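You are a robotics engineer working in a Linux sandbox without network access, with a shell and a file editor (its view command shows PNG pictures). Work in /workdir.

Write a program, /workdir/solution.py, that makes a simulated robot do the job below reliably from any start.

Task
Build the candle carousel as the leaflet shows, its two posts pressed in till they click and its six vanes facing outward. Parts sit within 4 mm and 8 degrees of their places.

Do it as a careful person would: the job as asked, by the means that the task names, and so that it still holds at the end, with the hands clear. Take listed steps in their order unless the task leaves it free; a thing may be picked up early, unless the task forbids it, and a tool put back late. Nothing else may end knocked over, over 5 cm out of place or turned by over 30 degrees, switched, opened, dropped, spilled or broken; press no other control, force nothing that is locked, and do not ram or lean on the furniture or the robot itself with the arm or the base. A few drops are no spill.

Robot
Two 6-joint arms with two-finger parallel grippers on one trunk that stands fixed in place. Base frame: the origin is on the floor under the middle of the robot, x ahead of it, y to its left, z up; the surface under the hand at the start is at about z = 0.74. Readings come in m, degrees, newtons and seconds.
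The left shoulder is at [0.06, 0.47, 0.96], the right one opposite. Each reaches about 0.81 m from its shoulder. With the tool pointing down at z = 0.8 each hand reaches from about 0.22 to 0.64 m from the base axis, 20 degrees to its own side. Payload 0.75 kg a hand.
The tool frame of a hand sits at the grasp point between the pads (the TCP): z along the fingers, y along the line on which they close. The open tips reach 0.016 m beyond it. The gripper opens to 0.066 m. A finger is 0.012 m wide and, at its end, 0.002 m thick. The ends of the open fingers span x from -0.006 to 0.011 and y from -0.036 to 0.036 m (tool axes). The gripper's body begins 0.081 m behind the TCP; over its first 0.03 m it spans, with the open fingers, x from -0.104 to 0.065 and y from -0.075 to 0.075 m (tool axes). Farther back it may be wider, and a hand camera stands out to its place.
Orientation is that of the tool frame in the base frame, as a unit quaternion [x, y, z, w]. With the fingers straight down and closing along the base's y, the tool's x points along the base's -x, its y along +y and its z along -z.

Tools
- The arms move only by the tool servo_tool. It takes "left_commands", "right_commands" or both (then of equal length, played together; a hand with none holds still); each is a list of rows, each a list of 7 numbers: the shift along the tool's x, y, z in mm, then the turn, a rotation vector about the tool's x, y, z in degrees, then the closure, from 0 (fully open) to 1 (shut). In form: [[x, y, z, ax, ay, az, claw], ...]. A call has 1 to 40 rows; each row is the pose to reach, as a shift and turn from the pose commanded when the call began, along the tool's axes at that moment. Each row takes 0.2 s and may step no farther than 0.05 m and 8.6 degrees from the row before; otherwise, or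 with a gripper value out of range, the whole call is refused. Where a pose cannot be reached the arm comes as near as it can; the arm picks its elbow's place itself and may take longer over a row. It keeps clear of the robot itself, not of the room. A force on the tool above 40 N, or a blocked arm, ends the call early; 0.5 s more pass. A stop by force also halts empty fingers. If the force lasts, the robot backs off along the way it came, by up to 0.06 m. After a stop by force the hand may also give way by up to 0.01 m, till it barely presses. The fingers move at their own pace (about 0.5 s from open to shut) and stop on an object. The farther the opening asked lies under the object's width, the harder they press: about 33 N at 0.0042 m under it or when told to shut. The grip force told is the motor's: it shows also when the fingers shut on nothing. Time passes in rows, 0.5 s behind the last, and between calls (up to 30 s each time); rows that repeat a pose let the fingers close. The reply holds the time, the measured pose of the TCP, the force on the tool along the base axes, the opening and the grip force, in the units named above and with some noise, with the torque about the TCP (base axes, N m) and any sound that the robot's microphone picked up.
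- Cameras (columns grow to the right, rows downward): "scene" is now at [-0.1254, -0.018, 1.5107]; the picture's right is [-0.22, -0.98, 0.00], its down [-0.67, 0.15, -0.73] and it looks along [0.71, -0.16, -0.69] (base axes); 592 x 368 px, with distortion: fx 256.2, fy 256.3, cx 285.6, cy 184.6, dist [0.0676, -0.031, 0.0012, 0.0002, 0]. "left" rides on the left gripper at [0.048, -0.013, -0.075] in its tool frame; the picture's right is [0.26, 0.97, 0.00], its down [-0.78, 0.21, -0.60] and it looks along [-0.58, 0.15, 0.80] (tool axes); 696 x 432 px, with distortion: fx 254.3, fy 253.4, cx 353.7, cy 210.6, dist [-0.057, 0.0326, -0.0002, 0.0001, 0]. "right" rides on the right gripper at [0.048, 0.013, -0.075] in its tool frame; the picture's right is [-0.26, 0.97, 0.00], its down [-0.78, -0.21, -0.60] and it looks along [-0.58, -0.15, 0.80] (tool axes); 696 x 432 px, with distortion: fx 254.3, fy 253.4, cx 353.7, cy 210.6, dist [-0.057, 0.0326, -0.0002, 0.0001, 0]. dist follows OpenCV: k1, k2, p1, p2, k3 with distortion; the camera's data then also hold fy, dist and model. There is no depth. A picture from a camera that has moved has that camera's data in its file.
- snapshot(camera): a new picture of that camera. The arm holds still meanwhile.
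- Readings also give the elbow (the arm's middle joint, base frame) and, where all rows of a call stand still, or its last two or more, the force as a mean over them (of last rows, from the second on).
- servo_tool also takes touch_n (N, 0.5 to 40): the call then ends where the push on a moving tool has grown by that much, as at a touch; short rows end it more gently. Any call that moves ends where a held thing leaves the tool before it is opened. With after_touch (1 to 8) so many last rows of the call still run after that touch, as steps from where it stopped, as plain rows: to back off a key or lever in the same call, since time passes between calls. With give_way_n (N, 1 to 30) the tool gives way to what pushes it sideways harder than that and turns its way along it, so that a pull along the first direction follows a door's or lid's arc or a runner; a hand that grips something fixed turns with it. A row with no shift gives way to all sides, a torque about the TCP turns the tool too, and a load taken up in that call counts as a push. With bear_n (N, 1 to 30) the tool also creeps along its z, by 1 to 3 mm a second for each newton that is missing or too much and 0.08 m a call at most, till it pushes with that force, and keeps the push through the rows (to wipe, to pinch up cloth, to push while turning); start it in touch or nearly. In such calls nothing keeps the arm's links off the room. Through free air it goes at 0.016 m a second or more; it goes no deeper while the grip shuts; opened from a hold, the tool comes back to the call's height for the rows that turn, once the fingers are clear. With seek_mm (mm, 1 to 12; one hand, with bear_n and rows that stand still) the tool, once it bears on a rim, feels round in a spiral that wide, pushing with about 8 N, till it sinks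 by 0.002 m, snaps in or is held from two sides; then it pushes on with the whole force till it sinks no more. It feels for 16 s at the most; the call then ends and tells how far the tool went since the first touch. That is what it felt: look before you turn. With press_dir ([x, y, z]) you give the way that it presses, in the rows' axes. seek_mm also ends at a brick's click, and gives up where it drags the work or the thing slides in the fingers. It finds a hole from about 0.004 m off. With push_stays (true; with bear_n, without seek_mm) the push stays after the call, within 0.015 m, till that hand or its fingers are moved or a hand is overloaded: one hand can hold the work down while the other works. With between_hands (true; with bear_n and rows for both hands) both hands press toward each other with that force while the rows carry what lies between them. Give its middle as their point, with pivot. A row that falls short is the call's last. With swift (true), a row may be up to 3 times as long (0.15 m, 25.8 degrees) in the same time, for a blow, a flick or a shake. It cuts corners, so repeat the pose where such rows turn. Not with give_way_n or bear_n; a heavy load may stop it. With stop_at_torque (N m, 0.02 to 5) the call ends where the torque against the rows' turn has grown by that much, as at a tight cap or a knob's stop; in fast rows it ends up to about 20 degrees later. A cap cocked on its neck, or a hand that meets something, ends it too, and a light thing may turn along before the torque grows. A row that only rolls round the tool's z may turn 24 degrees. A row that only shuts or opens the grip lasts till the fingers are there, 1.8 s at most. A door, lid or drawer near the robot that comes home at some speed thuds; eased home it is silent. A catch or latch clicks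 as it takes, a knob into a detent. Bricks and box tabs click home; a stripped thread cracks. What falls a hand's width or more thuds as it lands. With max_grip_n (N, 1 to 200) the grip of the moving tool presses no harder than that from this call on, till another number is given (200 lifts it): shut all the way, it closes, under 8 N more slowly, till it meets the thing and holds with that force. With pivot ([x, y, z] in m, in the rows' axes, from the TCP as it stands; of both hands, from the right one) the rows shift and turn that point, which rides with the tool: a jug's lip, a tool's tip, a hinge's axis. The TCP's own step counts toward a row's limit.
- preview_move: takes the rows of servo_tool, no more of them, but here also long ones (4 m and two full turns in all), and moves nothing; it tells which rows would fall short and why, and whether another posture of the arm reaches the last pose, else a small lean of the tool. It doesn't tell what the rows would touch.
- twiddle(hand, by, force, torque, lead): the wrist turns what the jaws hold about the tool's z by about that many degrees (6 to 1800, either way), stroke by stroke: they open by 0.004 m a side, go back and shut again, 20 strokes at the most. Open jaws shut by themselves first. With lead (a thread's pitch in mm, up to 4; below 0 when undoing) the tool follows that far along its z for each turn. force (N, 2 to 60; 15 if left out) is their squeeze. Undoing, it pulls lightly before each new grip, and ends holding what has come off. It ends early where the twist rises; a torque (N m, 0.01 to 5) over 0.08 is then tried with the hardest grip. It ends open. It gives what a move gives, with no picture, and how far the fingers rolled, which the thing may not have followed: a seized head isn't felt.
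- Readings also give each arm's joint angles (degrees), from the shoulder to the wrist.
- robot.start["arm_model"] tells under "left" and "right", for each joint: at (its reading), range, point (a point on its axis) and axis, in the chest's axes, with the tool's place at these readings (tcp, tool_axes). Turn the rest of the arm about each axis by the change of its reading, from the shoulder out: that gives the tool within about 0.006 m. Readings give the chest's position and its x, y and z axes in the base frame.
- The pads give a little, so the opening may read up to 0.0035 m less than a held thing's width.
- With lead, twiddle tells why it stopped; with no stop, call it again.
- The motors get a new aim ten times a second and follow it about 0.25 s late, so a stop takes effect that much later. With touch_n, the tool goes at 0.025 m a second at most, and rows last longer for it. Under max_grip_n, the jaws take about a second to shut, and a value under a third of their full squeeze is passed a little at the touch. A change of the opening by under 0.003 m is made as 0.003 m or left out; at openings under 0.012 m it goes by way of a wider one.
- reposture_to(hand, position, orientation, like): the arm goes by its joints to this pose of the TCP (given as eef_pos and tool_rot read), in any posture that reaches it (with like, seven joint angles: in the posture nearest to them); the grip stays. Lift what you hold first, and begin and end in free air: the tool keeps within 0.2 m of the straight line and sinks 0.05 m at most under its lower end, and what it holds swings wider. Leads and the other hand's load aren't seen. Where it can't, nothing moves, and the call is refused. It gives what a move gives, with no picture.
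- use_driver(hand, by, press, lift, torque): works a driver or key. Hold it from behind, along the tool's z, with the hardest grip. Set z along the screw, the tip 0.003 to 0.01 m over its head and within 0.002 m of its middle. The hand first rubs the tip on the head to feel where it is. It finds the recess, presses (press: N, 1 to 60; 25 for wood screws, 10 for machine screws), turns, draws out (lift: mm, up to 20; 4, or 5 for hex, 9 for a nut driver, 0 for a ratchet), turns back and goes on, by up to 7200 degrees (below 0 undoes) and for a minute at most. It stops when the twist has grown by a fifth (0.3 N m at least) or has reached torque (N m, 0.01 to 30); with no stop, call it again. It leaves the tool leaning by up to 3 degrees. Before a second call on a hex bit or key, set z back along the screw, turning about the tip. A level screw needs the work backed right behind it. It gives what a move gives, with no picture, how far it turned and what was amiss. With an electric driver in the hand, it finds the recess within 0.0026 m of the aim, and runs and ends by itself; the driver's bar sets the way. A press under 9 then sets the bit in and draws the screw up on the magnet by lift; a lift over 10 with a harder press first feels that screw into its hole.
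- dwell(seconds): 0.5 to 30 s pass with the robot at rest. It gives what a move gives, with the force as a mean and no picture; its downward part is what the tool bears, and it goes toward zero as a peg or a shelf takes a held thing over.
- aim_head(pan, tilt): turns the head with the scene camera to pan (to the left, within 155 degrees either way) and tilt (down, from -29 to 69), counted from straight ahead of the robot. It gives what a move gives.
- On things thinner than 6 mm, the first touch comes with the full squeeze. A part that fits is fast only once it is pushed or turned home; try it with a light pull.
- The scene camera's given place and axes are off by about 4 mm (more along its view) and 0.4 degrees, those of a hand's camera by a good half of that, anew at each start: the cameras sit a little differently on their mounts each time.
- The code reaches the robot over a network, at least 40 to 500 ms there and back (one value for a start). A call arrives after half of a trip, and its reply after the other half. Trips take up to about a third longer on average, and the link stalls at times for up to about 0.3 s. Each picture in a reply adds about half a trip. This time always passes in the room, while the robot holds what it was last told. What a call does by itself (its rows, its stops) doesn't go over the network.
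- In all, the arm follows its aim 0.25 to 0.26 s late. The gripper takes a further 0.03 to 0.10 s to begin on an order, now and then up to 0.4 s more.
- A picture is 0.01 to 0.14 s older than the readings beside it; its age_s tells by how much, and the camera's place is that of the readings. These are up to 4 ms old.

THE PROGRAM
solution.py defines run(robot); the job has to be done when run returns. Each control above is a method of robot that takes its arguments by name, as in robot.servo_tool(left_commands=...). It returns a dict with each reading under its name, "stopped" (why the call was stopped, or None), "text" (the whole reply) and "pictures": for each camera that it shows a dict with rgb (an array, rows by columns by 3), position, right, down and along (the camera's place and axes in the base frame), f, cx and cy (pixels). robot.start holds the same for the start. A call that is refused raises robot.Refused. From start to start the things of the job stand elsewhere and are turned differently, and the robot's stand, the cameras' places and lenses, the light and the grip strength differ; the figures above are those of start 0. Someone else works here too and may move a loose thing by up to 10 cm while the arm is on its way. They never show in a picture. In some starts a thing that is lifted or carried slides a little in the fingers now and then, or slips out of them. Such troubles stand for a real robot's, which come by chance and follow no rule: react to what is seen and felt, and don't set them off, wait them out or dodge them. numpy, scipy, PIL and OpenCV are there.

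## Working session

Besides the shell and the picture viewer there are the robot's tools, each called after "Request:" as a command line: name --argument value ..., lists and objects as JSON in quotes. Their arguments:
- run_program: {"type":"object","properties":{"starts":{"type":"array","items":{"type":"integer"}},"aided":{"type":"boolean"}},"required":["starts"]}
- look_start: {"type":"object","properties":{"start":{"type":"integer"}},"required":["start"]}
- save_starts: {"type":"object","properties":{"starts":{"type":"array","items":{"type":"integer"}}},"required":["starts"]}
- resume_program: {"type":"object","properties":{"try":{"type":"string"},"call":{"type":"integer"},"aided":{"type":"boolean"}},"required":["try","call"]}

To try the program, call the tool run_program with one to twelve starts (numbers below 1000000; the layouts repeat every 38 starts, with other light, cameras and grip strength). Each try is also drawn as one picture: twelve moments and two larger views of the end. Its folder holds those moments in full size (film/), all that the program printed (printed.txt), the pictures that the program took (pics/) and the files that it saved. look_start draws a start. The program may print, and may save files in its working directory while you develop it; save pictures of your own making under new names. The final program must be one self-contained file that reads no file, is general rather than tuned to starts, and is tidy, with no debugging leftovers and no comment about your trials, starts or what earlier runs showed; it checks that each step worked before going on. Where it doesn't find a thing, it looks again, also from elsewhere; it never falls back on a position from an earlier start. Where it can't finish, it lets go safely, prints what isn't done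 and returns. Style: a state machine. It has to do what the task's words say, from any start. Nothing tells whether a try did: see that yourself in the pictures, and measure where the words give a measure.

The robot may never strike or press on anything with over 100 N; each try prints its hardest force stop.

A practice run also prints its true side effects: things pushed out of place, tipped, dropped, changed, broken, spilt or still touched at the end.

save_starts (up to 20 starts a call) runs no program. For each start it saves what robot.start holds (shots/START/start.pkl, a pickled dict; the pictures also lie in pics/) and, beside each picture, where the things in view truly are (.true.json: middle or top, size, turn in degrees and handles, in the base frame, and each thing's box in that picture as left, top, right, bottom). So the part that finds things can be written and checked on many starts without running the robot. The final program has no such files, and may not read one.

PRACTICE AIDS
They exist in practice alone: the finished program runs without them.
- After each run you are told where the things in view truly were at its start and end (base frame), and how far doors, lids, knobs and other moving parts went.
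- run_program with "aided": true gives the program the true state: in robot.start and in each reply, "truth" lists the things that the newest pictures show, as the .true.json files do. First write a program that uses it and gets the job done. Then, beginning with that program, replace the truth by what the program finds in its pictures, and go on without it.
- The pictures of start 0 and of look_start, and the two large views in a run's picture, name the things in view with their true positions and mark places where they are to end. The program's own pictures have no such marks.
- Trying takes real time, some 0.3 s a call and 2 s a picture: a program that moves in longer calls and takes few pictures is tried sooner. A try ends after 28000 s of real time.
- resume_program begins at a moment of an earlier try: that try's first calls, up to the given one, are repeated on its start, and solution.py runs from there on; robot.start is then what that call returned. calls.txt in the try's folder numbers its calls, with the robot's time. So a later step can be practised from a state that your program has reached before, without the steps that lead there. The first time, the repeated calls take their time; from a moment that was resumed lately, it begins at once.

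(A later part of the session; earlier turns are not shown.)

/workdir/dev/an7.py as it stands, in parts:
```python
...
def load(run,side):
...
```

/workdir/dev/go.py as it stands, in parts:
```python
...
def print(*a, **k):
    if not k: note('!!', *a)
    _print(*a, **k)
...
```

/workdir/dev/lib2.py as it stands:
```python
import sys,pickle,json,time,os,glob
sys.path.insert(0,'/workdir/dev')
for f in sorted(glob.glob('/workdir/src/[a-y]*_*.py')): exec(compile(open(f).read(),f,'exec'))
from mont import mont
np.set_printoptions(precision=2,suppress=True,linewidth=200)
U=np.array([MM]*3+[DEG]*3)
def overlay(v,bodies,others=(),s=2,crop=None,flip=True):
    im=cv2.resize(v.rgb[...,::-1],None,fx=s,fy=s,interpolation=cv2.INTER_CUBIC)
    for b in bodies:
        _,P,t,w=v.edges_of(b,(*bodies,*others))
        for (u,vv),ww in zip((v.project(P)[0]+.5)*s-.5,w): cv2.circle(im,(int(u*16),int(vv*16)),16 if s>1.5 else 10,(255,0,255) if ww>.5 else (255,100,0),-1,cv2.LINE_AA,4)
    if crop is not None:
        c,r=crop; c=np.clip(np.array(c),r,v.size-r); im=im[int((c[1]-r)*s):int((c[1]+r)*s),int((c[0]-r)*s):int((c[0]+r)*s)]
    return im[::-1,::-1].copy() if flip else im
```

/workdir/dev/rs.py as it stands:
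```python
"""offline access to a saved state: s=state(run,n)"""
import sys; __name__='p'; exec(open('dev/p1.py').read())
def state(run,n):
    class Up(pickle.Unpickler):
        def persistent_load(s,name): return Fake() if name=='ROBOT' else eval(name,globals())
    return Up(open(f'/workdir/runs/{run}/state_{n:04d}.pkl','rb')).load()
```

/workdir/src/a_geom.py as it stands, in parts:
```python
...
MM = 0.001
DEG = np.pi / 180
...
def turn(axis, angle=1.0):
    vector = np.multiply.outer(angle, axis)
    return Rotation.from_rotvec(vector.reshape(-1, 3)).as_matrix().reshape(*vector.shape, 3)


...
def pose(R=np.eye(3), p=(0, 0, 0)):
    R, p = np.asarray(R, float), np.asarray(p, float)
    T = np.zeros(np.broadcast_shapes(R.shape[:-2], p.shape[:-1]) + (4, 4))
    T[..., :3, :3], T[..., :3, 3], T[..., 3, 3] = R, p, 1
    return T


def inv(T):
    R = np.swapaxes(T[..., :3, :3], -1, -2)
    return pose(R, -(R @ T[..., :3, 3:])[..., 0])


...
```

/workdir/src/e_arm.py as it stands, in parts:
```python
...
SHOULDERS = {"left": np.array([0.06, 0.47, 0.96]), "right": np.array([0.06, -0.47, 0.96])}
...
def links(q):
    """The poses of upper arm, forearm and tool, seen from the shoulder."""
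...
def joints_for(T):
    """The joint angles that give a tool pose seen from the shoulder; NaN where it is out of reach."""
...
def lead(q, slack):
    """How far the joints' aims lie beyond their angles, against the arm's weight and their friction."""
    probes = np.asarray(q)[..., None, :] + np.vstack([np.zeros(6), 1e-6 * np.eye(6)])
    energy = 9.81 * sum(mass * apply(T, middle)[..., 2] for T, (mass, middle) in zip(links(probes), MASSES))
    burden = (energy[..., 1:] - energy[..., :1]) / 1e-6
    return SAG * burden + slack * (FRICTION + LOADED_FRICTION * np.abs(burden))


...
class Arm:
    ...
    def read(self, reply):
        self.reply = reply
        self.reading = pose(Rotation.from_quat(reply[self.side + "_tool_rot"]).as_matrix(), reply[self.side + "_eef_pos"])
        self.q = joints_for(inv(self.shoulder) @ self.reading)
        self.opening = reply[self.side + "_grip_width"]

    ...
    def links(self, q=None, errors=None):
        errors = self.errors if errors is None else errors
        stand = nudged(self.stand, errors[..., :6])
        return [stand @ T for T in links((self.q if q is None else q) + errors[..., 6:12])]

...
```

Request:
run_program --starts '[0,2,9,10,19,31]'

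```text
start 0: the program ran to its end; ended at 1628 s after 1105 calls; force stops 0; side effects: carousel bridge is still touched; picture: runs/027_start0/film.png
truly, at the start (base frame, m): red tealight middle [0.34, -0.117, 0.757], turned -122.0 degrees; red tealight middle [0.314, 0.007, 0.757], turned -6.0 degrees; red tealight middle [0.34, 0.222, 0.757], turned -90.0 degrees; red tealight middle [0.338, 0.283, 0.757], turned -96.0 degrees; carousel rotor middle [0.492, 0.284, 0.829], turned 26.0 degrees; little tree middle [0.58, 0.157, 0.784], turned -90.0 degrees; little tree middle [0.58, 0.107, 0.784], turned -90.0 degrees; bridge bar middle [0.59, -0.283, 0.765], turned -90.0 degrees; vane hub middle [0.439, 0.127, 0.768], turned 90.0 degrees; carousel vane middle [0.371, -0.208, 0.767], turned 0.0 degrees; carousel vane middle [0.29, -0.362, 0.754], turned 102.0 degrees; carousel vane middle [0.396, -0.378, 0.761], turned -104.0 degrees; carousel vane middle [0.309, -0.053, 0.754], turned -177.0 degrees; carousel vane middle [0.525, -0.261, 0.761], turned -34.0 degrees; carousel vane middle [0.464, -0.375, 0.761], turned 135.0 degrees; carousel post middle [0.58, 0.262, 0.817], turned -90.0 degrees
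truly, at the end (base frame, m): red tealight middle [0.424, -0.017, 0.77], turned -128.0 degrees; red tealight middle [0.423, -0.098, 0.77], turned -27.0 degrees; red tealight middle [0.541, -0.018, 0.77], turned 162.0 degrees; red tealight middle [0.539, -0.101, 0.77], turned -129.0 degrees; carousel rotor middle [0.481, -0.058, 0.833], turned -92.0 degrees; little tree middle [0.48, -0.087, 0.798], turned -31.0 degrees; little tree middle [0.482, -0.029, 0.798], turned -18.0 degrees; bridge bar middle [0.479, -0.056, 0.918], turned -90.0 degrees; vane hub middle [0.439, 0.127, 0.768], turned 90.0 degrees; carousel vane middle [0.371, -0.208, 0.767], turned 0.0 degrees; carousel vane middle [0.287, -0.362, 0.755], turned 103.0 degrees; carousel vane middle [0.396, -0.378, 0.761], turned -104.0 degrees; carousel vane middle [0.306, -0.053, 0.753], turned -179.0 degrees; carousel vane middle [0.525, -0.26, 0.761], turned -34.0 degrees; carousel vane middle [0.464, -0.375, 0.761], turned 135.0 degrees; carousel post middle [0.48, -0.13, 0.819], turned -165.0 degrees
build_in: a bridge does not sit in its place
build_in: a bridge does not sit in its place
build_in: a bridge does not find its way in
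build_in: a bridge does not find its way in
build_in: a bridge does not find its way in
build_in: a bridge does not find its way in

start 2: the program ran to its end; ended at 962 s after 587 calls; force stops 0; side effects: none; picture: runs/027_start2/film.png
truly, at the start (base frame, m): red tealight middle [0.316, 0.1, 0.757], turned 141.0 degrees; red tealight middle [0.302, 0.312, 0.757], turned 93.0 degrees; red tealight middle [0.363, 0.353, 0.757], turned -139.0 degrees; red tealight middle [0.584, 0.408, 0.753], turned -7.0 degrees; carousel rotor middle [0.475, 0.332, 0.829], turned -90.0 degrees; little tree middle [0.58, 0.257, 0.784], turned -90.0 degrees; little tree middle [0.58, 0.207, 0.784], turned -90.0 degrees; bridge bar middle [0.59, -0.183, 0.765], turned -90.0 degrees; vane hub middle [0.495, 0.217, 0.768], turned -90.0 degrees; carousel vane middle [0.333, -0.315, 0.753], turned -2.0 degrees; carousel vane middle [0.385, -0.153, 0.761], turned 99.0 degrees; carousel vane middle [0.323, 0.009, 0.761], turned -67.0 degrees; carousel vane middle [0.486, -0.108, 0.767], turned 0.0 degrees; carousel vane middle [0.51, -0.186, 0.761], turned 100.0 degrees; carousel vane middle [0.529, -0.332, 0.749], turned -18.0 degrees; carousel post middle [0.58, 0.362, 0.817], turned -90.0 degrees
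truly, at the end (base frame, m): red tealight middle [0.421, 0.084, 0.77], turned 154.0 degrees; red tealight middle [0.537, 0.085, 0.77], turned -60.0 degrees; red tealight middle [0.421, 0.003, 0.77], turned -109.0 degrees; red tealight middle [0.537, 0.004, 0.77], turned 54.0 degrees; carousel rotor middle [0.475, 0.332, 0.829], turned -90.0 degrees; little tree middle [0.58, 0.257, 0.784], turned -90.0 degrees; little tree middle [0.58, 0.207, 0.784], turned -90.0 degrees; bridge bar middle [0.59, -0.183, 0.765], turned -90.0 degrees; vane hub middle [0.495, 0.217, 0.768], turned -90.0 degrees; carousel vane middle [0.333, -0.315, 0.753], turned -1.0 degrees; carousel vane middle [0.385, -0.153, 0.761], turned 99.0 degrees; carousel vane middle [0.313, 0.047, 0.759], turned -77.0 degrees; carousel vane middle [0.486, -0.108, 0.767], turned 0.0 degrees; carousel vane middle [0.51, -0.186, 0.761], turned 100.0 degrees; carousel vane middle [0.529, -0.333, 0.749], turned -18.0 degrees; carousel post middle [0.35, 0.025, 0.757], turned 159.0 degrees
build_in: a tealight does not sit in its place
click: a post is not where it was
mend: the left arm was stopped: stopped in row 10 (left hand): the held thing left the tool; the commanded pose is now the measured one
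fetch: a post is not where it was
fetch: a post is not where it was
click: a post is not where it was
mend: the left arm was stopped: stopped in row 10 (left hand): the held thing left the tool; the commanded pose is now the measured one
click: a post did not click
click: a post did not click
click: a post did not click
click: a post did not click
click: a post did not click
click: a post did not click

start 9: the program ran to its end; ended at 346 s after 172 calls; force stops 0; side effects: none; picture: runs/027_start9/film.png
truly, at the start (base frame, m): red tealight middle [0.34, 0.002, 0.757], turned -21.0 degrees; red tealight middle [0.309, 0.261, 0.748], turned 93.0 degrees; red tealight middle [0.304, 0.201, 0.757], turned -71.0 degrees; red tealight middle [0.681, 0.152, 0.757], turned -39.0 degrees; carousel rotor middle [0.475, 0.182, 0.829], turned -90.0 degrees; little tree middle [0.58, 0.107, 0.784], turned -90.0 degrees; little tree middle [0.58, 0.057, 0.784], turned -90.0 degrees; bridge bar middle [0.59, -0.333, 0.765], turned -90.0 degrees; vane hub middle [0.435, 0.069, 0.768], turned 152.0 degrees; carousel vane middle [0.491, -0.468, 0.754], turned -60.0 degrees; carousel vane middle [0.42, -0.265, 0.763], turned -54.0 degrees; carousel vane middle [0.322, -0.193, 0.761], turned 114.0 degrees; carousel vane middle [0.527, -0.226, 0.761], turned -5.0 degrees; carousel vane middle [0.514, -0.326, 0.761], turned 13.0 degrees; carousel vane middle [0.4, -0.472, 0.75], turned 14.0 degrees; carousel post middle [0.58, 0.212, 0.817], turned -90.0 degrees
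truly, at the end (base frame, m): red tealight middle [0.422, -0.149, 0.77], turned -43.0 degrees; red tealight middle [0.54, -0.148, 0.77], turned 33.0 degrees; red tealight middle [0.421, -0.067, 0.77], turned 63.0 degrees; red tealight middle [0.681, 0.152, 0.757], turned -39.0 degrees; carousel rotor middle [0.475, 0.182, 0.829], turned -90.0 degrees; little tree middle [0.58, 0.107, 0.784], turned -90.0 degrees; little tree middle [0.58, 0.057, 0.784], turned -90.0 degrees; bridge bar middle [0.59, -0.333, 0.765], turned -90.0 degrees; vane hub middle [0.435, 0.069, 0.768], turned 152.0 degrees; carousel vane middle [0.491, -0.468, 0.754], turned -60.0 degrees; carousel vane middle [0.419, -0.265, 0.762], turned -55.0 degrees; carousel vane middle [0.322, -0.193, 0.761], turned 114.0 degrees; carousel vane middle [0.527, -0.226, 0.761], turned -5.0 degrees; carousel vane middle [0.514, -0.326, 0.761], turned 13.0 degrees; carousel vane middle [0.4, -0.472, 0.749], turned 14.0 degrees; carousel post middle [0.58, 0.212, 0.817], turned -90.0 degrees
fetch: no hand reaches a tealight
fetch: no hand reaches a tealight
fetch: no hand reaches a tealight
fetch: no hand reaches a tealight
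fetch: no hand reaches a tealight
fetch: no hand reaches a tealight

start 10: the program ran to its end; ended at 1355 s after 901 calls; force stops 0; side effects: carousel tree is still touched; picture: runs/027_start10/film.png
truly, at the start (base frame, m): red tealight middle [0.361, 0.196, 0.756], turned 130.0 degrees; red tealight middle [0.316, 0.026, 0.757], turned 136.0 degrees; red tealight middle [0.407, 0.055, 0.757], turned -48.0 degrees; red tealight middle [0.32, -0.195, 0.757], turned 18.0 degrees; carousel rotor middle [0.669, 0.152, 0.829], turned -103.0 degrees; little tree middle [0.58, 0.057, 0.784], turned -90.0 degrees; little tree middle [0.58, 0.007, 0.784], turned -90.0 degrees; bridge bar middle [0.59, -0.383, 0.765], turned -90.0 degrees; vane hub middle [0.495, 0.017, 0.768], turned -90.0 degrees; carousel vane middle [0.313, -0.291, 0.761], turned -95.0 degrees; carousel vane middle [0.342, -0.381, 0.761], turned -31.0 degrees; carousel vane middle [0.408, -0.488, 0.761], turned -29.0 degrees; carousel vane middle [0.49, -0.301, 0.758], turned 79.0 degrees; carousel vane middle [0.673, -0.436, 0.761], turned -49.0 degrees; carousel vane middle [0.428, -0.406, 0.772], turned 2.0 degrees; carousel post middle [0.58, 0.162, 0.817], turned -90.0 degrees
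truly, at the end (base frame, m): red tealight middle [0.426, -0.2, 0.77], turned 48.0 degrees; red tealight middle [0.542, -0.199, 0.77], turned 112.0 degrees; red tealight middle [0.543, -0.118, 0.77], turned -71.0 degrees; red tealight middle [0.426, -0.118, 0.77], turned 19.0 degrees; carousel rotor middle [0.481, -0.153, 0.833], turned -148.0 degrees; little tree middle [0.468, -0.128, 0.802], turned 88.0 degrees; little tree middle [0.424, -0.069, 0.758], turned 115.0 degrees; bridge bar middle [0.59, -0.383, 0.765], turned -90.0 degrees; vane hub middle [0.495, 0.017, 0.768], turned -90.0 degrees; carousel vane middle [0.313, -0.291, 0.761], turned -95.0 degrees; carousel vane middle [0.343, -0.381, 0.761], turned -31.0 degrees; carousel vane middle [0.408, -0.488, 0.761], turned -29.0 degrees; carousel vane middle [0.49, -0.301, 0.758], turned 79.0 degrees; carousel vane middle [0.673, -0.436, 0.761], turned -49.0 degrees; carousel vane middle [0.427, -0.405, 0.771], turned 3.0 degrees; carousel post middle [0.484, -0.23, 0.819], turned -119.0 degrees
build_in: a tealight does not sit in its place
fetch: a tealight is not where it was
click: a post did not click
build_in: a rotor does not sit in its place
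build_in: a tree did not stay where it was put
build_in: the left arm is at the end of its reach
build_in: the left arm was stopped: stopped in row 4 (left hand): the held thing left the tool; the commanded pose is now the measured one
mend: a tree slipped from the fingers
build_in: the left arm is at the end of its reach
build_in: the left arm is at the end of its reach

start 19: the program ran to its end; ended at 856 s after 484 calls; force stops 1, the hardest at 40 N; side effects: carousel tree is still touched; picture: runs/027_start19/film.png
truly, at the start (base frame, m): red tealight middle [0.33, 0.26, 0.757], turned 103.0 degrees; red tealight middle [0.357, 0.178, 0.757], turned 11.0 degrees; red tealight middle [0.343, 0.354, 0.753], turned -138.0 degrees; red tealight middle [0.328, 0.036, 0.757], turned 48.0 degrees; carousel rotor middle [0.468, 0.392, 0.814], turned -114.0 degrees; little tree middle [0.58, 0.207, 0.784], turned -90.0 degrees; little tree middle [0.58, 0.157, 0.784], turned -90.0 degrees; bridge bar middle [0.59, -0.233, 0.765], turned -90.0 degrees; vane hub middle [0.479, 0.189, 0.768], turned -13.0 degrees; carousel vane middle [0.406, -0.36, 0.756], turned 172.0 degrees; carousel vane middle [0.438, -0.254, 0.765], turned -79.0 degrees; carousel vane middle [0.342, -0.378, 0.756], turned -97.0 degrees; carousel vane middle [0.657, -0.314, 0.761], turned -111.0 degrees; carousel vane middle [0.331, -0.08, 0.761], turned -137.0 degrees; carousel vane middle [0.501, -0.312, 0.761], turned 118.0 degrees; carousel post middle [0.58, 0.312, 0.817], turned -90.0 degrees
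truly, at the end (base frame, m): red tealight middle [0.535, 0.035, 0.77], turned -126.0 degrees; red tealight middle [0.535, -0.046, 0.77], turned 124.0 degrees; red tealight middle [0.418, -0.046, 0.77], turned 80.0 degrees; red tealight middle [0.418, 0.036, 0.77], turned 52.0 degrees; carousel rotor middle [0.472, -0.004, 0.833], turned 133.0 degrees; little tree middle [0.454, 0.016, 0.796], turned -87.0 degrees; little tree middle [0.55, 0.176, 0.959], turned -88.0 degrees; bridge bar middle [0.59, -0.233, 0.765], turned -90.0 degrees; vane hub middle [0.479, 0.189, 0.768], turned -14.0 degrees; carousel vane middle [0.406, -0.36, 0.756], turned 171.0 degrees; carousel vane middle [0.438, -0.254, 0.765], turned -79.0 degrees; carousel vane middle [0.342, -0.378, 0.756], turned -97.0 degrees; carousel vane middle [0.657, -0.314, 0.761], turned -111.0 degrees; carousel vane middle [0.331, -0.08, 0.761], turned -137.0 degrees; carousel vane middle [0.501, -0.312, 0.761], turned 118.0 degrees; carousel post middle [0.476, -0.077, 0.819], turned -54.0 degrees
fetch: a rotor is not where it was
build_in: the left arm finds no way
build_in: the left arm finds no way
build_in: the left arm finds no way
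build_in: the left arm finds no way
build_in: the left arm finds no way
build_in: the left arm finds no way

start 31: the program ran to its end; ended at 1289 s after 769 calls; force stops 0; side effects: none; picture: runs/027_start31/film.png
truly, at the start (base frame, m): red tealight middle [0.292, 0.067, 0.757], turned 148.0 degrees; red tealight middle [0.291, 0.148, 0.757], turned 115.0 degrees; red tealight middle [0.602, 0.354, 0.753], turned 139.0 degrees; red tealight middle [0.282, 0.242, 0.757], turned 179.0 degrees; carousel rotor middle [0.386, 0.298, 0.829], turned -54.0 degrees; little tree middle [0.53, 0.207, 0.784], turned -90.0 degrees; little tree middle [0.53, 0.157, 0.784], turned -90.0 degrees; bridge bar middle [0.54, -0.233, 0.765], turned -90.0 degrees; vane hub middle [0.445, 0.167, 0.768], turned -90.0 degrees; carousel vane middle [0.471, -0.351, 0.754], turned -119.0 degrees; carousel vane middle [0.281, -0.216, 0.763], turned -58.0 degrees; carousel vane middle [0.321, -0.288, 0.767], turned 0.0 degrees; carousel vane middle [0.398, -0.174, 0.763], turned -24.0 degrees; carousel vane middle [0.262, -0.02, 0.761], turned 139.0 degrees; carousel vane middle [0.383, -0.381, 0.749], turned -24.0 degrees; carousel post middle [0.53, 0.312, 0.817], turned -90.0 degrees
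truly, at the end (base frame, m): red tealight middle [0.395, 0.04, 0.77], turned 143.0 degrees; red tealight middle [0.509, 0.017, 0.77], turned 85.0 degrees; red tealight middle [0.378, -0.039, 0.77], turned 41.0 degrees; red tealight middle [0.492, -0.062, 0.77], turned 44.0 degrees; carousel rotor middle [0.441, -0.014, 0.833], turned -160.0 degrees; little tree middle [0.435, -0.03, 0.802], turned 48.0 degrees; little tree middle [0.299, 0.101, 0.758], turned 11.0 degrees; bridge bar middle [0.54, -0.233, 0.765], turned -90.0 degrees; vane hub middle [0.445, 0.167, 0.768], turned -90.0 degrees; carousel vane middle [0.283, -0.217, 0.762], turned -57.0 degrees; carousel vane middle [0.321, -0.288, 0.767], turned 0.0 degrees; carousel vane middle [0.399, -0.175, 0.761], turned -21.0 degrees; carousel vane middle [0.262, -0.02, 0.761], turned 139.0 degrees; carousel vane middle [0.383, -0.382, 0.749], turned -23.0 degrees; carousel post middle [0.458, 0.06, 0.819], turned -133.0 degrees; carousel post middle [0.429, -0.081, 0.819], turned 132.0 degrees
build_in: a tealight does not find its way in
build_in: a tealight does not find its way in
build_in: a tealight does not find its way in
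build_in: a tealight does not find its way in
build_in: a tree slipped from the fingers
mend: the left arm finds no way
mend: the left arm finds no way
mend: the left arm finds no way
build_in: a tree did not stay where it was put
fetch: the right arm was stopped: stopped in row 3 (right hand): the held thing left the tool; the commanded pose is now the measured one
```

```bash
cd /workdir; sort -k2 -n /tmp/mem.log | tail -2; awk '{s+=$3} END{print s/NR}' /tmp/mem.log; cut -c1-150 runs/027_start0/notes.txt | grep -v '  at 12\|  sees\|  at 0\|^== [cdfb]\|^deliver' | sed 's/  */ /g' | awk '/fetch post/{f=1} f' | head -150
```

```text
14:23:42 1951 7.98 13
14:24:02 1993 7.92 13
1.05407
fetch post left [0.09 inf 0.14 inf] [100.76 270.3 4.42] [ 1.98 -0.53 79.36] [ 0.33 -0.09 -0.94] [ 0.34 -0.08 -0.94]
 closed 0.014 [-1.08 1.5 1.72 0.34 -0.89 0.18]
 holds 0.64 0.014 [ 0.88 -0.38 80.81] [ 0.32 -0.07 -0.95]
 above right [-0.1 -0.1 -0.4 -0.1 0. 0. ] 0.670 [-1.5 -0.5 -0.8]
 peck 0 3.500 [1.86 1.11 2.69] [-0.1 -0.1 -0.4 -0.1 0. 0. ] 0.670 [-1.5 -0.5 -0.8]
 peck 1 3.500 [-0.68 0.68 2.61] [-0.1 -0.1 -0.4 -0.1 0. 0. ] 0.670 [-1.5 -0.5 -0.8]
 peck 2 -3.500 [ 1.15 -0.81 -0.91] [ 0.2 0.1 -0.1 -0.1 0.1 0. ] 0.660 [-1.7 -0.3 -0.8]
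 coax [ 0.09 -0.39 -3.59] [ 1.6 0.1 -0.7 -0. 1.3 -0. ] 0.630 [-1.8 -0.3 -0.8]
 push [ 0.36 -0.36 1.41] [1.41 0.65 0.08] [ 1.4 0.3 -0.5 -0.3 0.9 0.2] 0.580 [-1.8 -0.3 -1. ]
 rests [ 0.75 -0.33 -0.05 -1.62 -0.57 -0.05] 0.68 231 [-0.2 71.23 7.24] [ 0.12 0.08 57.3 ] base [-1.63 -0.49 0.42 0.05 0.04 -0.71]
 seated post [ 0.52 -0.26 1.46 -0.15 0.04 -30.22]
press left 0.351 [ 0.39 -0.11 -0.91]
 bear 6 [1.6 0.51 1.71] [6.38, -6.66, 5.06]
 bear 13 [ 1.37 -0.7 1.8 ] [1.68, -1.5, 6.39]
 [257] servo_tool: heard: snap
 bear 20 [ 0.49 -0.29 0.49] [-1.05, 0.49, 14.98]
 rests [-0.24 0.08 -0.32 -0.03 0.07 0. ] 0.62 98 [ 0.65 70.36 6.63] [-0.1 0.38 57.29] base [-0.52 -1.06 0.03 -0.04 -0. -0.46]
fetch post left [2.76 inf] [100.25 320.58 4.44] [ 3.67 3.67 102. ] [ 0.61 0.61 -0.5 ] [ 0.61 0.62 -0.49]
 closed 0.014 [ 0.68 -0.61 1.26 0.53 -1.02 -0.21]
 holds 0.69 0.014 [ 4.17 4.15 103.66] [ 0.63 0.62 -0.47]
 above right [ 1.9 1. 2.2 -0.3 1.4 -0.5] 0.700 [-0.7 -1.1 -0.8]
 peck 0 3.500 [ 0.1 -0.1 0.28] [ 0.8 1.1 0.9 -0.3 0.6 -0.5] 0.720 [-0.5 -1.4 -0.7]
 peck 1 3.500 [-0.82 -0.18 1.71] [ 0.8 1.1 0.9 -0.3 0.6 -0.5] 0.720 [-0.5 -1.4 -0.7]
 peck 2 -3.500 [ 1.25 -0.81 1.93] [-0.1 0.4 0.3 -0.1 -0. -0.2] 0.730 [-0.6 -1.1 -0.8]
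 peck 3 -3.500 [ 0.94 -1.25 -3.06] [ 0.1 0.6 0.1 -0.1 0.2 -0.3] 0.730 [-0.7 -1. -0.9]
 push [ 1.95 -2.14 4.4 ] [-1.53 0.12 0.9 ] [-0.2 -0. 0. -0. -0.1 -0. ] 0.710 [-0.1 -1.7 -0.7]
 push [ 0.83 -0.91 1.72] [-0.9 -0.12 0.09] [-0.2 -0.7 -0.6 0.1 -0.4 0.3] 0.710 [ 0.2 -2. -0.4]
 rests [-0.29 0. -0.15 0.87 -0.05 -0.01] 0.63 232 [ 0.26 -74.32 7. ] [-0.16 0.02 57.3 ] base [ 0.34 -1.63 0.09 0.01 0.01 -0.17]
 seated post [ 0.13 -0.69 1.61 0.08 -0.16 -74.9 ]
press right 0.040 [-0.07 0.12 -0.99]
 bear 6 [ 0.67 -2.96 -0.88] [-4.48, -3.61, -0.73]
 bear 13 [-0.44 -2.74 -2.03] [0.55, 0.78, 8.96]
 [324] servo_tool: heard: snap
 bear 20 [-0.24 -3.24 -2.94] [2.84, 1.78, 18.27]
 rests [ 0.33 0.33 -0.54 0.16 -0.21 -0. ] 0.78 118 [ 0.17 -73.86 7.96] [-0.68 -0.47 57.29] base [ 0.23 -2.15 0. -0.01 -0.02 -0.57]
fetch rotor left [2.58 inf] [ 11.82 342.18 -0.05] [ 2.6 4.5 82. ] [ 0.43 0.75 -0.5 ] [ 0.28 0.82 -0.5 ]
 closed 0.013 [-0.7 0.41 -0.43 -0.1 0.09 -0.7 ]
 holds 0.61 0.013 [ 2.68 4.84 81.45] [ 0.43 0.74 -0.51]
 above right [-0.5 -0.7 -1.2 0.2 -0.9 0.4] 0.650 [ 0.4 -1.6 -0.4]
 peck 0 3.500 [1.63 2.86 2.36] [-0.5 -0.7 -1.2 0.2 -0.9 0.4] 0.650 [ 0.4 -1.6 -0.4]
 peck 1 3.500 [ 0.66 -2.31 4.58] [-0.5 -0.7 -1.2 0.2 -0.9 0.4] 0.650 [ 0.4 -1.6 -0.4]
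 peck 2 -3.500 [ 1.2 -2.65 0.43] [ 0. -0. 0.3 0. -0. 0. ] 0.710 [ 0.2 -1.9 -0.3]
 peck 3 -3.500 [ 0.45 -2.98 1.74] [ 0.1 -0. -0.5 0. -0. -0. ] 0.680 [ 0.3 -1.9 -0.4]
 peck 4 -3.500 [ 0.94 -1.24 0.11] [ 0.1 0. 0.2 0. 0. -0. ] 0.690 [ 0.2 -1.9 -0.4]
 peck 5 -3.500 [ 0.47 -0.86 -0.93] [-0.1 0. 0.3 0.1 0.1 -0. ] 0.710 [ 0.2 -1.8 -0.3]
 coax [ 0.6 0.33 -4.71] [ 0.6 0.1 1.2 0. 1. -0.2] 0.700 [ 0.1 -1.7 -0.4]
 push [ 0.66 -0.37 1.85] [-0.02 -0.69 0.38] [-0.2 -0.1 -0.5 0.1 -0.3 -0. ] 0.680 [ 0.1 -1.9 -0.4]
 push [ 0.44 -0.09 0.89] [-0.29 -1.19 0.5 ] [ 0.5 0.1 0.4 0.1 0.3 -0.2] 0.680 [ 0.1 -1.9 -0.5]
 rests [-0.56 -0.54 -0.1 0.32 1.15 1.39] 0.69 268 [ 0.14 -1.94 3.88] [-0.05 -0.1 57.3 ] base [-0.1 -1.73 0.01 0.04 0.04 -0.41]
 seated rotor [ -0.2 -0.24 0.88 0.1 -0.14 -178.05]
fetch tree left [2.26 inf 2.24 inf] [ 99.76 165.39 5.89] [ 0.83 -3.1 21.17] [ 0.17 -0.62 -0.77] [ 0.15 -0.62 -0.77]
 closed 0.020 [ 0.29 0.8 -0.95 -0.23 0.02 0.38]
 holds 0.67 0.020 [ 0.47 -3.13 20.09] [ 0.18 -0.6 -0.78]
meet 1.626 [-165.27 160.89 124.55] [-29.31 43.35 81.64 -60.04 92.05 30.76] [ 80.71 53.06 54.17 -57.45 65.21 -75.68]
 holds 0.63 0.020 [ 0.46 -2.73 19.62] [ 0.18 -0.6 -0.78]
 closed 0.022 [0.05 0.71 0.57 0.15 0.33 0.13]
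 holds 0.62 0.022 [ 3.82 0.33 16.57] [0.76 0.01 0.65]
meet 2.078 [-135.65 -63.8 193.77] [ 28.58 39.58 81.79 63.81 99.96 110.76] [-69.44 32.94 69.4 26.53 46.62 11.84]
 holds 0.71 0.022 [ 3.48 0.16 16.48] [0.76 0.01 0.65]
 closed 0.012 [ 1.03 0.24 0.63 2.12 -0.06 1.47]
 holds 0.62 0.012 [-0.15 -4.44 34.71] [-0.01 -0.78 -0.63]
 above right [-0.4 -0.3 0.3 0.2 0.1 0.3] 0.620 [-0.1 -1.6 -0.4] [ -0.11 0.11 -77.64]
 peck 0 3.500 [ 0.23 -0.94 4.74] [-0.4 -0.3 0.3 0.2 0.1 0.3] 0.620 [-0.1 -1.6 -0.4] [ -0.11 0.11 -77.64]
 peck 1 -3.500 [ 1.27 0.85 -4.82] [-1.1 -0.1 0.9 0.1 0.8 0.2] 0.570 [-0.2 -1.7 -0.5] [ -0.34 1.26 -78.84]
 push [ 0.04 0.14 -2.82] [1.31 0.81 0.75] [-0.9 0.3 0. -0.2 -0.9 -0.2] 0.570 [ 0. -1.8 -0.5] [ -0.46 1.2 -78.5 ]
 rests [ 0.09 0.52 -1.94 -3.67 -0.72 -0. ] 0.63 123 [-6.16 26.82 20.24] [-0.55 3.69 57.17] base [-0.14 -1.67 0.08 0.02 0. -0.54]
 seated tree [ 0.29 0.32 -3.46 -3.4 -0.27 165.31]
fetch tree left [4.62 inf] [ 99.82 215.21 5.78] [ 2.17 -1.25 32.67] [ 0.43 -0.25 -0.87] [ 0.42 -0.26 -0.87]
revolve rotor -90.000 1 right rotor 0.418 [-2.05 0. 79.36] [-0.07 0.31 -0.95]
 closed 0.013 [ 0.7 0.12 -0.46 0.01 -0.29 -0.62]
 turned -89.337 -167.335
fetch tree left [0.58 inf] [ 99.82 215.21 5.78] [ 2.17 -1.25 32.67] [ 0.43 -0.25 -0.87] [ 0.42 -0.26 -0.87]
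 closed 0.015 [-0.67 -1.26 0.79 -0.71 -2.42 -0.15]
 holds 0.73 0.015 [ 2.52 -1.99 33.5 ] [ 0.44 -0.27 -0.85]
 above right [-0.4 -0.4 -1.2 0.1 -1.3 -0.1] 0.620 [-0.1 -1.4 -0.4] [ 1.78 2.58 -167.36]
 peck 0 3.500 [-1.29 3.36 1.97] [-0.4 -0.4 -1.2 0.1 -1.3 -0.1] 0.620 [-0.1 -1.4 -0.4] [ 1.78 2.58 -167.36]
 peck 1 3.500 [-0.49 0.4 3.28] [-0.4 -0.4 -1.2 0.1 -1.3 -0.1] 0.620 [-0.1 -1.4 -0.4] [ 1.78 2.58 -167.36]
 peck 2 -3.500 [ 0.59 0.07 -3.57] [ 1. -0.7 3.8 0.8 -0.1 -0.5] 0.580 [ 0. -1.4 -0.5] [ -1.38 3.9 -160.37]
 push [-0.11 0.35 1.41] [ 0.95 3.65 -8.63] [ 0.3 -0.2 0.3 0.2 0.7 -0.1] 0.640 [ 0.1 -1.3 -0.4] [ -1.66 4.24 -159.74]
 push [-0.07 0.83 1.17] [ 1.07 4.64 -7.66] [ 1.3 0.3 -1.1 -0.3 2.5 0.2] 0.580 [ 0. -1.4 -0.4] [ -0.52 2.64 -160.03]
 rests [ 1.05 -0.07 -4.73 1.59 -4.35 -0.27] 0.66 137 [-27.12 -12.23 22.43] [ 0.34 -0.21 57.29] base [ 0.01 -1.37 0.24 0.03 0.02 -0.43]
 seated tree [ 0.36 -0.66 -2.07 0.67 3.71 154.83]
== align n=521 t=879.9 cpu=211
revolve rotor 67.604 1 right rotor 0.283 [-2.05 0. 79.36] [ 0.31 0.09 -0.95]
 closed 0.013 [-0.81 2.02 -0.82 -0.59 -0.61 0.54]
 turned 67.496 -92.013
fetch bridge right [ inf 0.62] [ 110.36 -224.87 12.01] [0. 0.52 2.47] [ 0. 0.26 -0.97] [ 0.02 0.26 -0.97]
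 closed 0.023 [-0.52 0.39 -1.07 -0.31 -0.21 0.15]
 holds 0.86 0.023 [-0. 0.55 1.73] [ 0. 0.25 -0.97]
 above left [ 0.3 0.1 -0.4 0.6 0. -0.1] 0.830 [-0.1 -2.3 -0.3] [ 0.17 2.86 -95.4 ]
 peck 0 3.500 [-0.18 -0.33 3.91] [ 0.3 0.1 -0.4 0.6 0. -0.1] 0.830 [-0.1 -2.3 -0.3] [ 0.17 2.86 -95.4 ]
 peck 1 -3.500 [0.98 2.1 3.87] [-0. 0. 0. -0.7 0. 0.1] 0.810 [-0.2 -2.2 -0.3] [ 0.4 2.69 -95.4 ]
 peck 2 -3.500 [1.07 4.03 1.14] [ 0. 0. -0.1 -0.1 -0. 0. ] 0.840 [-0.3 -2.4 -0.2] [ -0.29 1.32 -90.41]
 peck 3 -3.500 [-1.26 0.42 -0.45] [ 0.1 0. -0.1 -0. 0. -0. ] 0.830 [-0.1 -2.4 -0.3] [ -0.23 0.06 -90.81]
 peck 4 -3.500 [6.43 0.74 2.28] [-0.1 0. 0.1 0. -0.1 0. ] 0.820 [-0.3 -2.3 -0.1] [ -1.26 0.69 -88.35]
 peck 5 -3.500 [0.67 1.67 0.53] [ 0. -0. -0. 0. -0. -0.] 0.840 [-0.1 -2.3 -0.2] [ -1.15 2.06 -87.26]
 peck 6 -3.500 [-3.28 5.2 1.15] [ 0. 0. -0. -0. -0. -0.] 0.840 [-0.1 -2.3 -0.3] [ -0.23 -0.17 -90.64]
 peck 7 -3.500 [-1.14 1.48 -3.93] [-0.4 -0. 0.6 -1.2 -0.1 0.3] 0.840 [-0.2 -2.3 -0.3] [ -0.06 -0.06 -90.53]
 peck 0 3.500 [1.57 2.39 7.77] [-0.2 0. -0.3 0.2 0.3 -0. ] 0.800 [-0.1 -2.2 -0.3] [ -0.11 0.34 -30.54] [ -1.72 1.03 -75.29]
 peck 1 3.500 [ 0.44 -1.01 4.26] [-0.2 0. -0.3 0.2 0.3 -0. ] 0.800 [-0.1 -2.2 -0.3] [ -0.11 0.34 -30.54] [ -1.72 1.03 -75.29]
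 peck 2 -3.500 [ 0.96 0.62 -0.12] [ 0.2 0. -0.1 0.4 0.1 -0.1] 0.800 [-0.4 -2. -0.2] [ -0.11 0.34 -30.42] [ -2.12 1.66 -75.17]
 peck 3 -3.500 [ 0.07 -0.6 -0.26] [ 0.1 0. -0.1 -0.1 0.4 0. ] 0.780 [-0.3 -2.1 -0.3] [ -0.11 0.34 -30.48] [ -2.06 1.72 -75.23]
 peck 4 -3.500 [-0.89 -1.1 -0.18] [ 0.2 -0. -0.1 0.1 0. -0.1] 0.790 [-0.1 -2.1 -0.3] [ -0.11 0.34 -30.54] [ -1.89 1.66 -75.23]
 peck 5 -3.500 [-0.9 0.3 0.35] [ 0.1 -0. 0. 0.3 0.1 -0.1] 0.790 [-0. -1.9 -0.3] [ -0.11 0.34 -30.48] [ -1.83 1.55 -75.23]
 peck 6 -3.500 [0.27 0.81 0.21] [ 0. 0. -0.2 -0.3 0.1 0.1] 0.790 [-0.1 -1.8 -0.2] [ -0.11 0.34 -30.42] [ -1.66 1.43 -75.11]
 peck 7 -3.500 [ 1.15 -0.84 2.5 ] [-0. -0. 0.1 0.1 -0.1 -0. ] 0.810 [-0. -1.9 -0.3] [ -0.11 0.34 -30.48] [ -1.49 1.43 -75.17]
 peck 8 -3.500 [4. 2.26 3.92] [ 0.2 -0. -0.1 -0.4 0.3 0.2] 0.820 [ 0.1 -1.9 -0.2] [ 0.74 0.46 -30.48] [ -1.43 1.43 -75.17]
 peck 9 -3.500 [ 3.16 -1.16 -5.19] [-0.6 -0. -0.1 0.2 -4.8 -0.2] 0.770 [-0.1 -1.6 -0.3] [ 0.86 0.17 -30.48] [ -1.43 1.49 -75.23]
 push [2.74 0.16 6.53] [ 4.83 -1.41 -2.56] [ 0.1 -0. -0.1 0.2 0.4 -0.1] 0.770 [ 0.1 -1.3 -0.3] [ 1.03 -0.06 -30.48] [ -1.2 1.32 -75.17]
 push [2.99 0.17 6.62] [ 4.8 -1.93 -2.68] [ 0. 0. 0. -0. 0.4 -0. ] 0.800 [ 0.4 -1.2 -0.2] [ 1.32 0.29 -30.48] [ -1.09 1.32 -75.17]
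 push [3.27 0.01 6.78] [ 4.78 -2.46 -2.85] [ 0.2 0. -0.2 -0. 0.5 -0. ] 0.770 [ 0.6 -1. -0.2] [ 1.72 0.46 -30.42] [ -1.09 1.32 -75.17]
 push [ 3.05 -0. 6.96] [ 4.73 -3.27 -3. ] [-0.1 0. -0.1 0. 0.2 -0. ] 0.760 [ 0.5 -0.8 -0.1] [ 1.95 0.63 -30.37] [ -1.09 1.26 -75.11]
 rests [ 0.02 -0.43 -0.24 -0.2 5.56 0.49] 0.67 156 [ 3.77 -1.35 129.94] [ 2. -4.48 57.09] base [ 0.72 -0.97 0.03 0.01 0. -0.2 ]
 seated bridge [ 3.05 -0.35 6.9 4.42 2.12 -2.74]
!! build_in: a bridge does not sit in its place
== mend n=652 t=1053.2 cpu=237
fetch bridge right [2.74 0.97] [ 3.77 -1.35 129.94] [0. 0.52 2.47] [ 0. 0.26 -0.97] [-0.02 0.33 -0.94]
 closed 0.023 [ 1.01 -0.2 1.83 0.07 -0.55 -0.08]
 holds 0.74 0.023 [-0.05 0.43 4.19] [-0. 0.26 -0.97]
 above left [ 0.1 -0. -0.6 0.6 0.3 -0.2] 0.830 [ 0.7 -1.1 -0.1] [ -0.23 -0.17 -91.67]
 peck 0 3.500 [ 0.4 -0.52 1.18] [ 0. 0.1 0.1 -0.8 -0. 0.2] 0.850 [ 0.7 -1.1 -0. ] [ -0.11 -0.23 -91.73]
 peck 1 3.500 [ 0.01 -0.21 -0.42] [-0. 0.1 0.1 -1.2 -0.1 0.3] 0.850 [ 0.6 -1.1 -0.1] [ -0. -0.34 -91.5 ]
 peck 2 -3.500 [-0.6 0.54 -3.35] [-0.3 0. 0.3 -0.9 -0. 0.2] 0.770 [ 0.5 -1. -0. ] [ -0.06 -0.23 -91.62]
 peck 0 3.500 [-1.61 0.58 2.2 ] [ 0.2 -0.1 -0.3 0.6 0.2 -0. ] 0.760 [ 0.5 -1. -0. ] [ 2.86 0.57 -30.31] [ -0.57 0.8 -74.94]
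 peck 1 3.500 [-1.63 -0.08 2.59] [ 0.2 -0.1 -0.3 0.6 0.2 -0. ] 0.760 [ 0.5 -1. -0. ] [ 2.86 0.57 -30.31] [ -0.57 0.8 -74.94]
 peck 2 -3.500 [2.2 0.74 0.4 ] [-0.1 -0. 0.1 0.4 -0.1 -0.1] 0.740 [ 0.7 -1. -0.1] [ 2.06 0.46 -30.31] [ -0.4 0.74 -75.06]
 peck 3 -3.500 [ 1.8 -0.24 0.33] [-0.1 0. -0. 0.1 -0.3 -0.2] 0.740 [ 0.4 -0.9 -0.1] [ 2.01 0.63 -30.31] [ -0.34 0.69 -75.06]
 peck 4 -3.500 [0.81 0.64 1.93] [ 0.2 0.1 -0.2 0.2 -0.9 -0.2] 0.780 [ 0.5 -0.8 -0.2] [ 2.41 0.63 -30.42] [ -0.23 0.52 -75.06]
 peck 5 -3.500 [-2.44 -0.98 0.96] [ 0.4 0. -0.4 0.1 -0.3 -0.1] 0.770 [ 0.5 -0.9 -0.1] [ 2.41 0.63 -30.31] [ -0. 0.17 -75. ]
 peck 6 -3.500 [-0.51 0.07 -0.6 ] [-0.4 -0.1 0.3 0.2 -1.7 -0.2] 0.770 [ 0.6 -0.6 -0.2] [ 2.92 0.63 -30.42] [ -0.11 0.17 -75.11]
 peck 7 -3.500 [-1.49 2.77 1.41] [-0. 0.1 -0.2 -0.2 0.1 0. ] 0.750 [ 0.7 -0.5 -0.1] [ 3.27 0.69 -30.37] [ 0.17 -0.23 -75.06]
 peck 8 -3.500 [1.8 2.04 0.82] [ 0.2 -0. -0.2 -0. -0. 0. ] 0.770 [ 0.8 -0.5 -0.1] [ 2.41 0.52 -30.37] [ 0.4 -0.46 -75.06]
 peck 9 -3.500 [2.69 1.63 3.58] [-0.2 0. 0. -0.1 -0.1 0. ] 0.760 [ 0.9 -0.2 -0.1] [ 2.58 0.63 -30.37] [ 0.52 -0.63 -75.06]
 peck 10 -3.500 [-1.02 -1.42 1.75] [-0. 0. 0. -0. -0.5 -0. ] 0.760 [ 1. -0.2 -0.1] [ 2.69 0.69 -30.37] [ 0.63 -0.86 -75.06]
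 peck 11 -3.500 [-1.04 0.7 -4.83] [-0.6 -0. -0.2 0.1 -5. 0. ] 0.770 [ 1. -0.2 -0.1] [ 2.69 0.69 -30.37] [ 0.69 -0.92 -75.06]
 push [ 2.73 -0.16 6.44] [ 4.69 -0.62 -2.02] [ 0.1 0. -0.1 0. 0.3 0.1] 0.780 [ 1.1 -0.1 -0.1] [ 2.81 0.74 -30.37] [ 0.8 -0.97 -75.06]
 push [ 2.79 -0.6 6.48] [ 4.71 -1.31 -1.95] [ 0.1 -0. -0.2 0.1 0.1 -0. ] 0.770 [ 1.2 -0.2 -0.2] [ 2.86 0.8 -30.42] [ 0.86 -1.26 -75.11]
 push [ 2.87 -0.33 6.55] [ 4.76 -1.67 -2.1 ] [-0.1 -0.1 0.2 -0.2 0.1 0.1] 0.750 [ 1.1 0. -0.1] [ 2.86 0.8 -30.37] [ 0.97 -1.32 -75.06]
 push [ 2.52 -0.74 6.61] [ 4.74 -2.17 -2.05] [ 0.1 -0.1 0. 0.2 0.2 -0. ] 0.760 [ 1.2 -0.1 -0.2] [ 2.69 0.74 -30.42] [ 1.09 -1.72 -75.11]
 rests [-0.13 0.4 -0.79 -0.17 3.75 0.4 ] 0.76 164 [ 3.64 -0.43 129.51] [ 1.47 -4.71 57.08] base [ 1.3 -0.06 0.09 -0.01 0. -0.2 ]
 seated bridge [ 2.33 -0.39 6.41 4.69 1.56 -1.88]
!! build_in: a bridge does not sit in its place
== mend n=760 t=1184.2 cpu=254
fetch bridge right [2.79 1.33] [ 3.64 -0.43 129.51] [ 0. 26. 2.67] [ 0. 0.5 -0.87] [-0. 0.57 -0.82]
 closed 0.023 [ 1.27 1.15 -1.19 -0.22 0.19 0.25]
 holds 0.79 0.023 [ 0. 26.9 1.4] [-0.01 0.49 -0.87]
 above left [-0.2 -0. 0.1 -0. 0.2 -0. ] 0.800 [ 0.8 -0.4 -1.3] [ 0.17 -0.97 -90.87]
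 peck 0 3.500 [-2.66 0.38 2.06] [-0.2 -0. 0.1 -0. 0.2 -0. ] 0.800 [ 0.8 -0.4 -1.3] [ 0.17 -0.97 -90.87]
 peck 1 3.500 [ 0.67 -0.01 7.14] [-0.2 -0. 0.1 -0. 0.2 -0. ] 0.800 [ 0.8 -0.4 -1.3] [ 0.17 -0.97 -90.87]
 peck 2 -3.500 [0.13 1.14 3.08] [ 0.2 -0. -0.1 0.3 -0.1 -0.4] 0.790 [ 1. -0.7 -1.5] [ 0.17 -1.26 -91.04]
```

```bash
cd /workdir; cat dev/k4.py; grep -n '^==' runs/027_start0/notes.txt | sed -n '52,60p' | cut -c1-60; cat > /tmp/a.py <<'EOF'
exec(open('dev/rs.py').read())
L=pickle.load(open('runs/027_start0/log.pkl','rb'))['calls']
sh=pose(p=SHOULDERS['right']); C=None
for n,name,kw,o in L:
    if name=='servo_tool' and 'right_commands' in kw and 555<n<600:
        rows=np.array(kw['right_commands']); T=pose(Rotation.from_quat(o['right_tool_rot']).as_matrix(),o['right_eef_pos']); q=joints_for(inv(sh)@T)
        step=pose(turn(rows[-1,3:6]*DEG),rows[-1,:3]*MM)
        if C is None: C=sh@links(q+lead(q,0))[2]
        else: C=C@step
        aim=joints_for(inv(sh)@C)
        print(n,len(rows),(T[:3,3]/MM-[480,-58,900]).round(1),'q',(q/DEG).round(1),'aim-q-sag',((aim-q-lead(q,0))/DEG).round(2),np.round(o['right_contact_force'],0))
EOF
OMP_NUM_THREADS=1 python /tmp/a.py | sed 's/  */ /g'
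```

```text
exec(open('dev/lib2.py').read())
def state(o,side):
    T=pose(Rotation.from_quat(o[side+'_tool_rot']).as_matrix(),o[side+'_eef_pos']); q=joints_for(inv(pose(p=SHOULDERS[side]))@T)
    return q,-jacobian(q).T@np.r_[o.get(side+'_mean force',o[side+'_contact_force']),o[side+'_wrist_torque']],T
if __name__=='__main__':
    run,side,a,b=sys.argv[1],sys.argv[2],int(sys.argv[3]),int(sys.argv[4]); last=None
    for n,name,kw,o in pickle.load(open(f'runs/{run}/log.pkl','rb'))['calls']:
        if name!='servo_tool': continue
        q,t,T=state(o,side)
        if last and a<=n<=b:
            r=kw.get(side+'_commands'); print(n,'%.1f'%o['time_s'],'rows %2d'%len(r) if r else '   -   ','dq',((q-last[0])/DEG)[[0,1,2,4]].round(1),'dz %.1f'%((T-last[2])[2,3]/MM),'tau',t[[0,1,2,3,4]].round(1),'cmd dz %.1f'%((T[:3,:3]@np.array(r[-1][:3]))[2]) if r else '')
        last=q,t,T
    print(q/DEG)
279:== deliver n=545 t=926.8 cpu=217
281:== build_in n=545 t=926.8 cpu=217
308:== mend n=652 t=1053.2 cpu=237
309:== choose n=656 t=1060.2 cpu=237
310:== fetch n=656 t=1060.2 cpu=237
318:== deliver n=667 t=1075.4 cpu=237
320:== build_in n=667 t=1075.4 cpu=237
344:== mend n=760 t=1184.2 cpu=254
345:== choose n=765 t=1192.2 cpu=254
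556 8 [ 0.3 8.4 30.7] q [ 41.8 45. 46.2 9.8 77.5 -48.4] aim-q-sag [-0. 0. -0. 0. 0. -0.] [ 8. 7. 10.]
557 2 [-0.8 7.7 30.9] q [ 41.9 45. 46.1 9.7 77.9 -48.5] aim-q-sag [-0.17 -1.31 -0.94 0.02 0.08 0.29] [1. 0. 1.]
558 2 [ 0.9 8.1 33.6] q [ 41.8 45. 45.7 9.6 77.9 -48.4] aim-q-sag [-0.06 -1.28 -0.61 -0.03 -0.02 0.09] [10. 9. 2.]
561 8 [-0.7 7.9 30.8] q [ 41.9 44.2 47.7 9.5 76.3 -48.5] aim-q-sag [-0.02 0.37 -0.02 -0.24 -0.12 0.27] [10. 8. 13.]
562 2 [-1.3 6.9 30.8] q [ 41.9 44.1 47.9 9.5 76.5 -48.6] aim-q-sag [-0.09 -1.02 -0.91 -0.25 0.18 0.37] [2. 1. 1.]
565 8 [-2.4 0.7 25.2] q [ 41.7 43.4 50. 9.1 75.8 -48.9] aim-q-sag [ 0.08 0.08 -0.46 0.13 -0.21 0.32] [2. 2. 4.]
566 2 [-3.3 0.2 29. ] q [ 41.7 43.3 49.4 9. 76.7 -48.9] aim-q-sag [-0.12 -1.04 -0.2 -0.14 -0.69 0.42] [-9. -7. -3.]
567 2 [-3.2 0.2 29.4] q [ 41.7 43.3 49.3 9. 76.8 -48.9] aim-q-sag [-0.09 -1.17 0.18 -0.17 -0.93 0.4 ] [3. 3. 0.]
570 8 [ 0.4 2.9 30.6] q [ 41.4 42.8 50.4 9.9 74.5 -49. ] aim-q-sag [ 0.13 0.17 0.9 -0.61 -0.49 0.22] [ 8. 7. 14.]
571 2 [ 0.4 1.4 31. ] q [ 41.4 42.8 50.2 9.5 75. -48.9] aim-q-sag [-0.06 -1.15 0.14 -0.04 -0.8 0.42] [-0. 0. 1.]
572 2 [ 1.8 1.7 32.3] q [ 41.4 42.8 50. 9.4 74.8 -48.5] aim-q-sag [-0.03 -1.09 0.07 0.21 -0.74 0.06] [-10. -9. -3.]
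575 8 [-3.5 6.5 30.3] q [ 42. 42.7 50.6 9.6 74.4 -49.1] aim-q-sag [-0.08 0.18 0.69 -0.16 -0.44 0.04] [10. 9. 13.]
576 2 [-3.5 7. 30.4] q [ 42. 42.6 50.9 9.7 74. -49.2] aim-q-sag [-0.14 -0.97 -0.46 -0.15 -0.02 0.2 ] [8. 8. 6.]
577 2 [-3.7 6.6 30.5] q [ 42. 42.6 50.8 9.7 74.2 -49.5] aim-q-sag [-0.08 -1.11 -0.14 -0.15 -0.06 0.45] [1. 1. 2.]
580 8 [-3.5 6.1 30.7] q [ 42. 43.4 49.1 9.4 75.9 -48.8] aim-q-sag [ 0.11 0.31 0.58 -0.22 -0.3 0.42] [ 9. 9. 15.]
581 2 [-4.7 4.1 30.7] q [ 42.1 43.3 49.2 9. 76.5 -48.7] aim-q-sag [-0.12 -0.91 -0.47 0.16 -0.19 0.29] [-6. -6. -4.]
582 2 [-5.1 4.3 31. ] q [ 42.1 43.3 49.2 9.2 76.5 -48.8] aim-q-sag [-0.02 -0.98 -0.43 0.02 -0.37 0.53] [-5. -4. -3.]
585 8 [-1.6 0. 24.3] q [ 41.4 43.4 50.3 9.6 75.5 -49. ] aim-q-sag [ 0.13 -0.24 0.39 0.14 -0.79 0.2 ] [3. 2. 3.]
586 2 [-2.2 0.3 24.4] q [ 41.4 43.4 50.2 9.8 75.7 -49.1] aim-q-sag [-0.02 -1.26 -0.08 -0.08 -0.64 0.48] [-7. -6. -3.]
589 5 [-2.3 0.4 8.6] q [ 41.9 42.9 54.2 8.5 71.2 -49. ] aim-q-sag [ 0.04 -2.95 0.73 -0.19 -0.99 0.68] [12. 10. 1.]
590 2 [-2.7 -0.3 7. ] q [ 41.9 42.8 54.6 8.5 70.9 -48.9] aim-q-sag [-0.08 -1.66 -0.09 0.02 -0.51 0.39] [-4. -3. -4.]
591 2 [-2.2 0.3 8.6] q [ 41.9 42.7 54.7 8.5 70.7 -48.7] aim-q-sag [-0.11 -1.56 -0.38 0.01 -0.52 0.32] [-1. -0. -1.]
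594 8 [-1.9 3.1 10. ] q [ 42. 42.4 55. 8.7 69.7 -47.7] aim-q-sag [-0.02 -0.53 0.77 0.06 -1.09 0.23] [3. 2. 2.]
595 2 [-1.8 2.8 10.1] q [ 42. 42.4 55.1 8.7 69.7 -47.5] aim-q-sag [-0.1 -1.72 0.12 -0.08 -0.83 0.3 ] [-3. -2. -3.]
596 8 [-2.6 -0.3 6.7] q [ 41.9 42. 56.4 8.5 69. -47.6] aim-q-sag [ 0.07 -0.13 -0.09 0.19 -0.49 0.12] [1. 1. 3.]
597 2 [-2.9 -0.5 6.6] q [ 41.9 42. 56.4 8.5 69.1 -47.6] aim-q-sag [-0.09 -1.51 -0.2 -0.01 -0.61 0.33] [ 2. 1. -1.]
598 8 [-3. 1.7 2.1] q [ 42.1 42.5 56.2 8.5 68.7 -47.7] aim-q-sag [-0.07 -0.15 0.51 0.33 -0.92 -0.15] [2. 2. 8.]
599 2 [-2.9 1.8 2.2] q [ 42.1 42.5 56.3 8.6 68.6 -47.8] aim-q-sag [-0.09 -1.43 -0.35 -0.11 -0.22 0.36] [2. 1. 1.]
```

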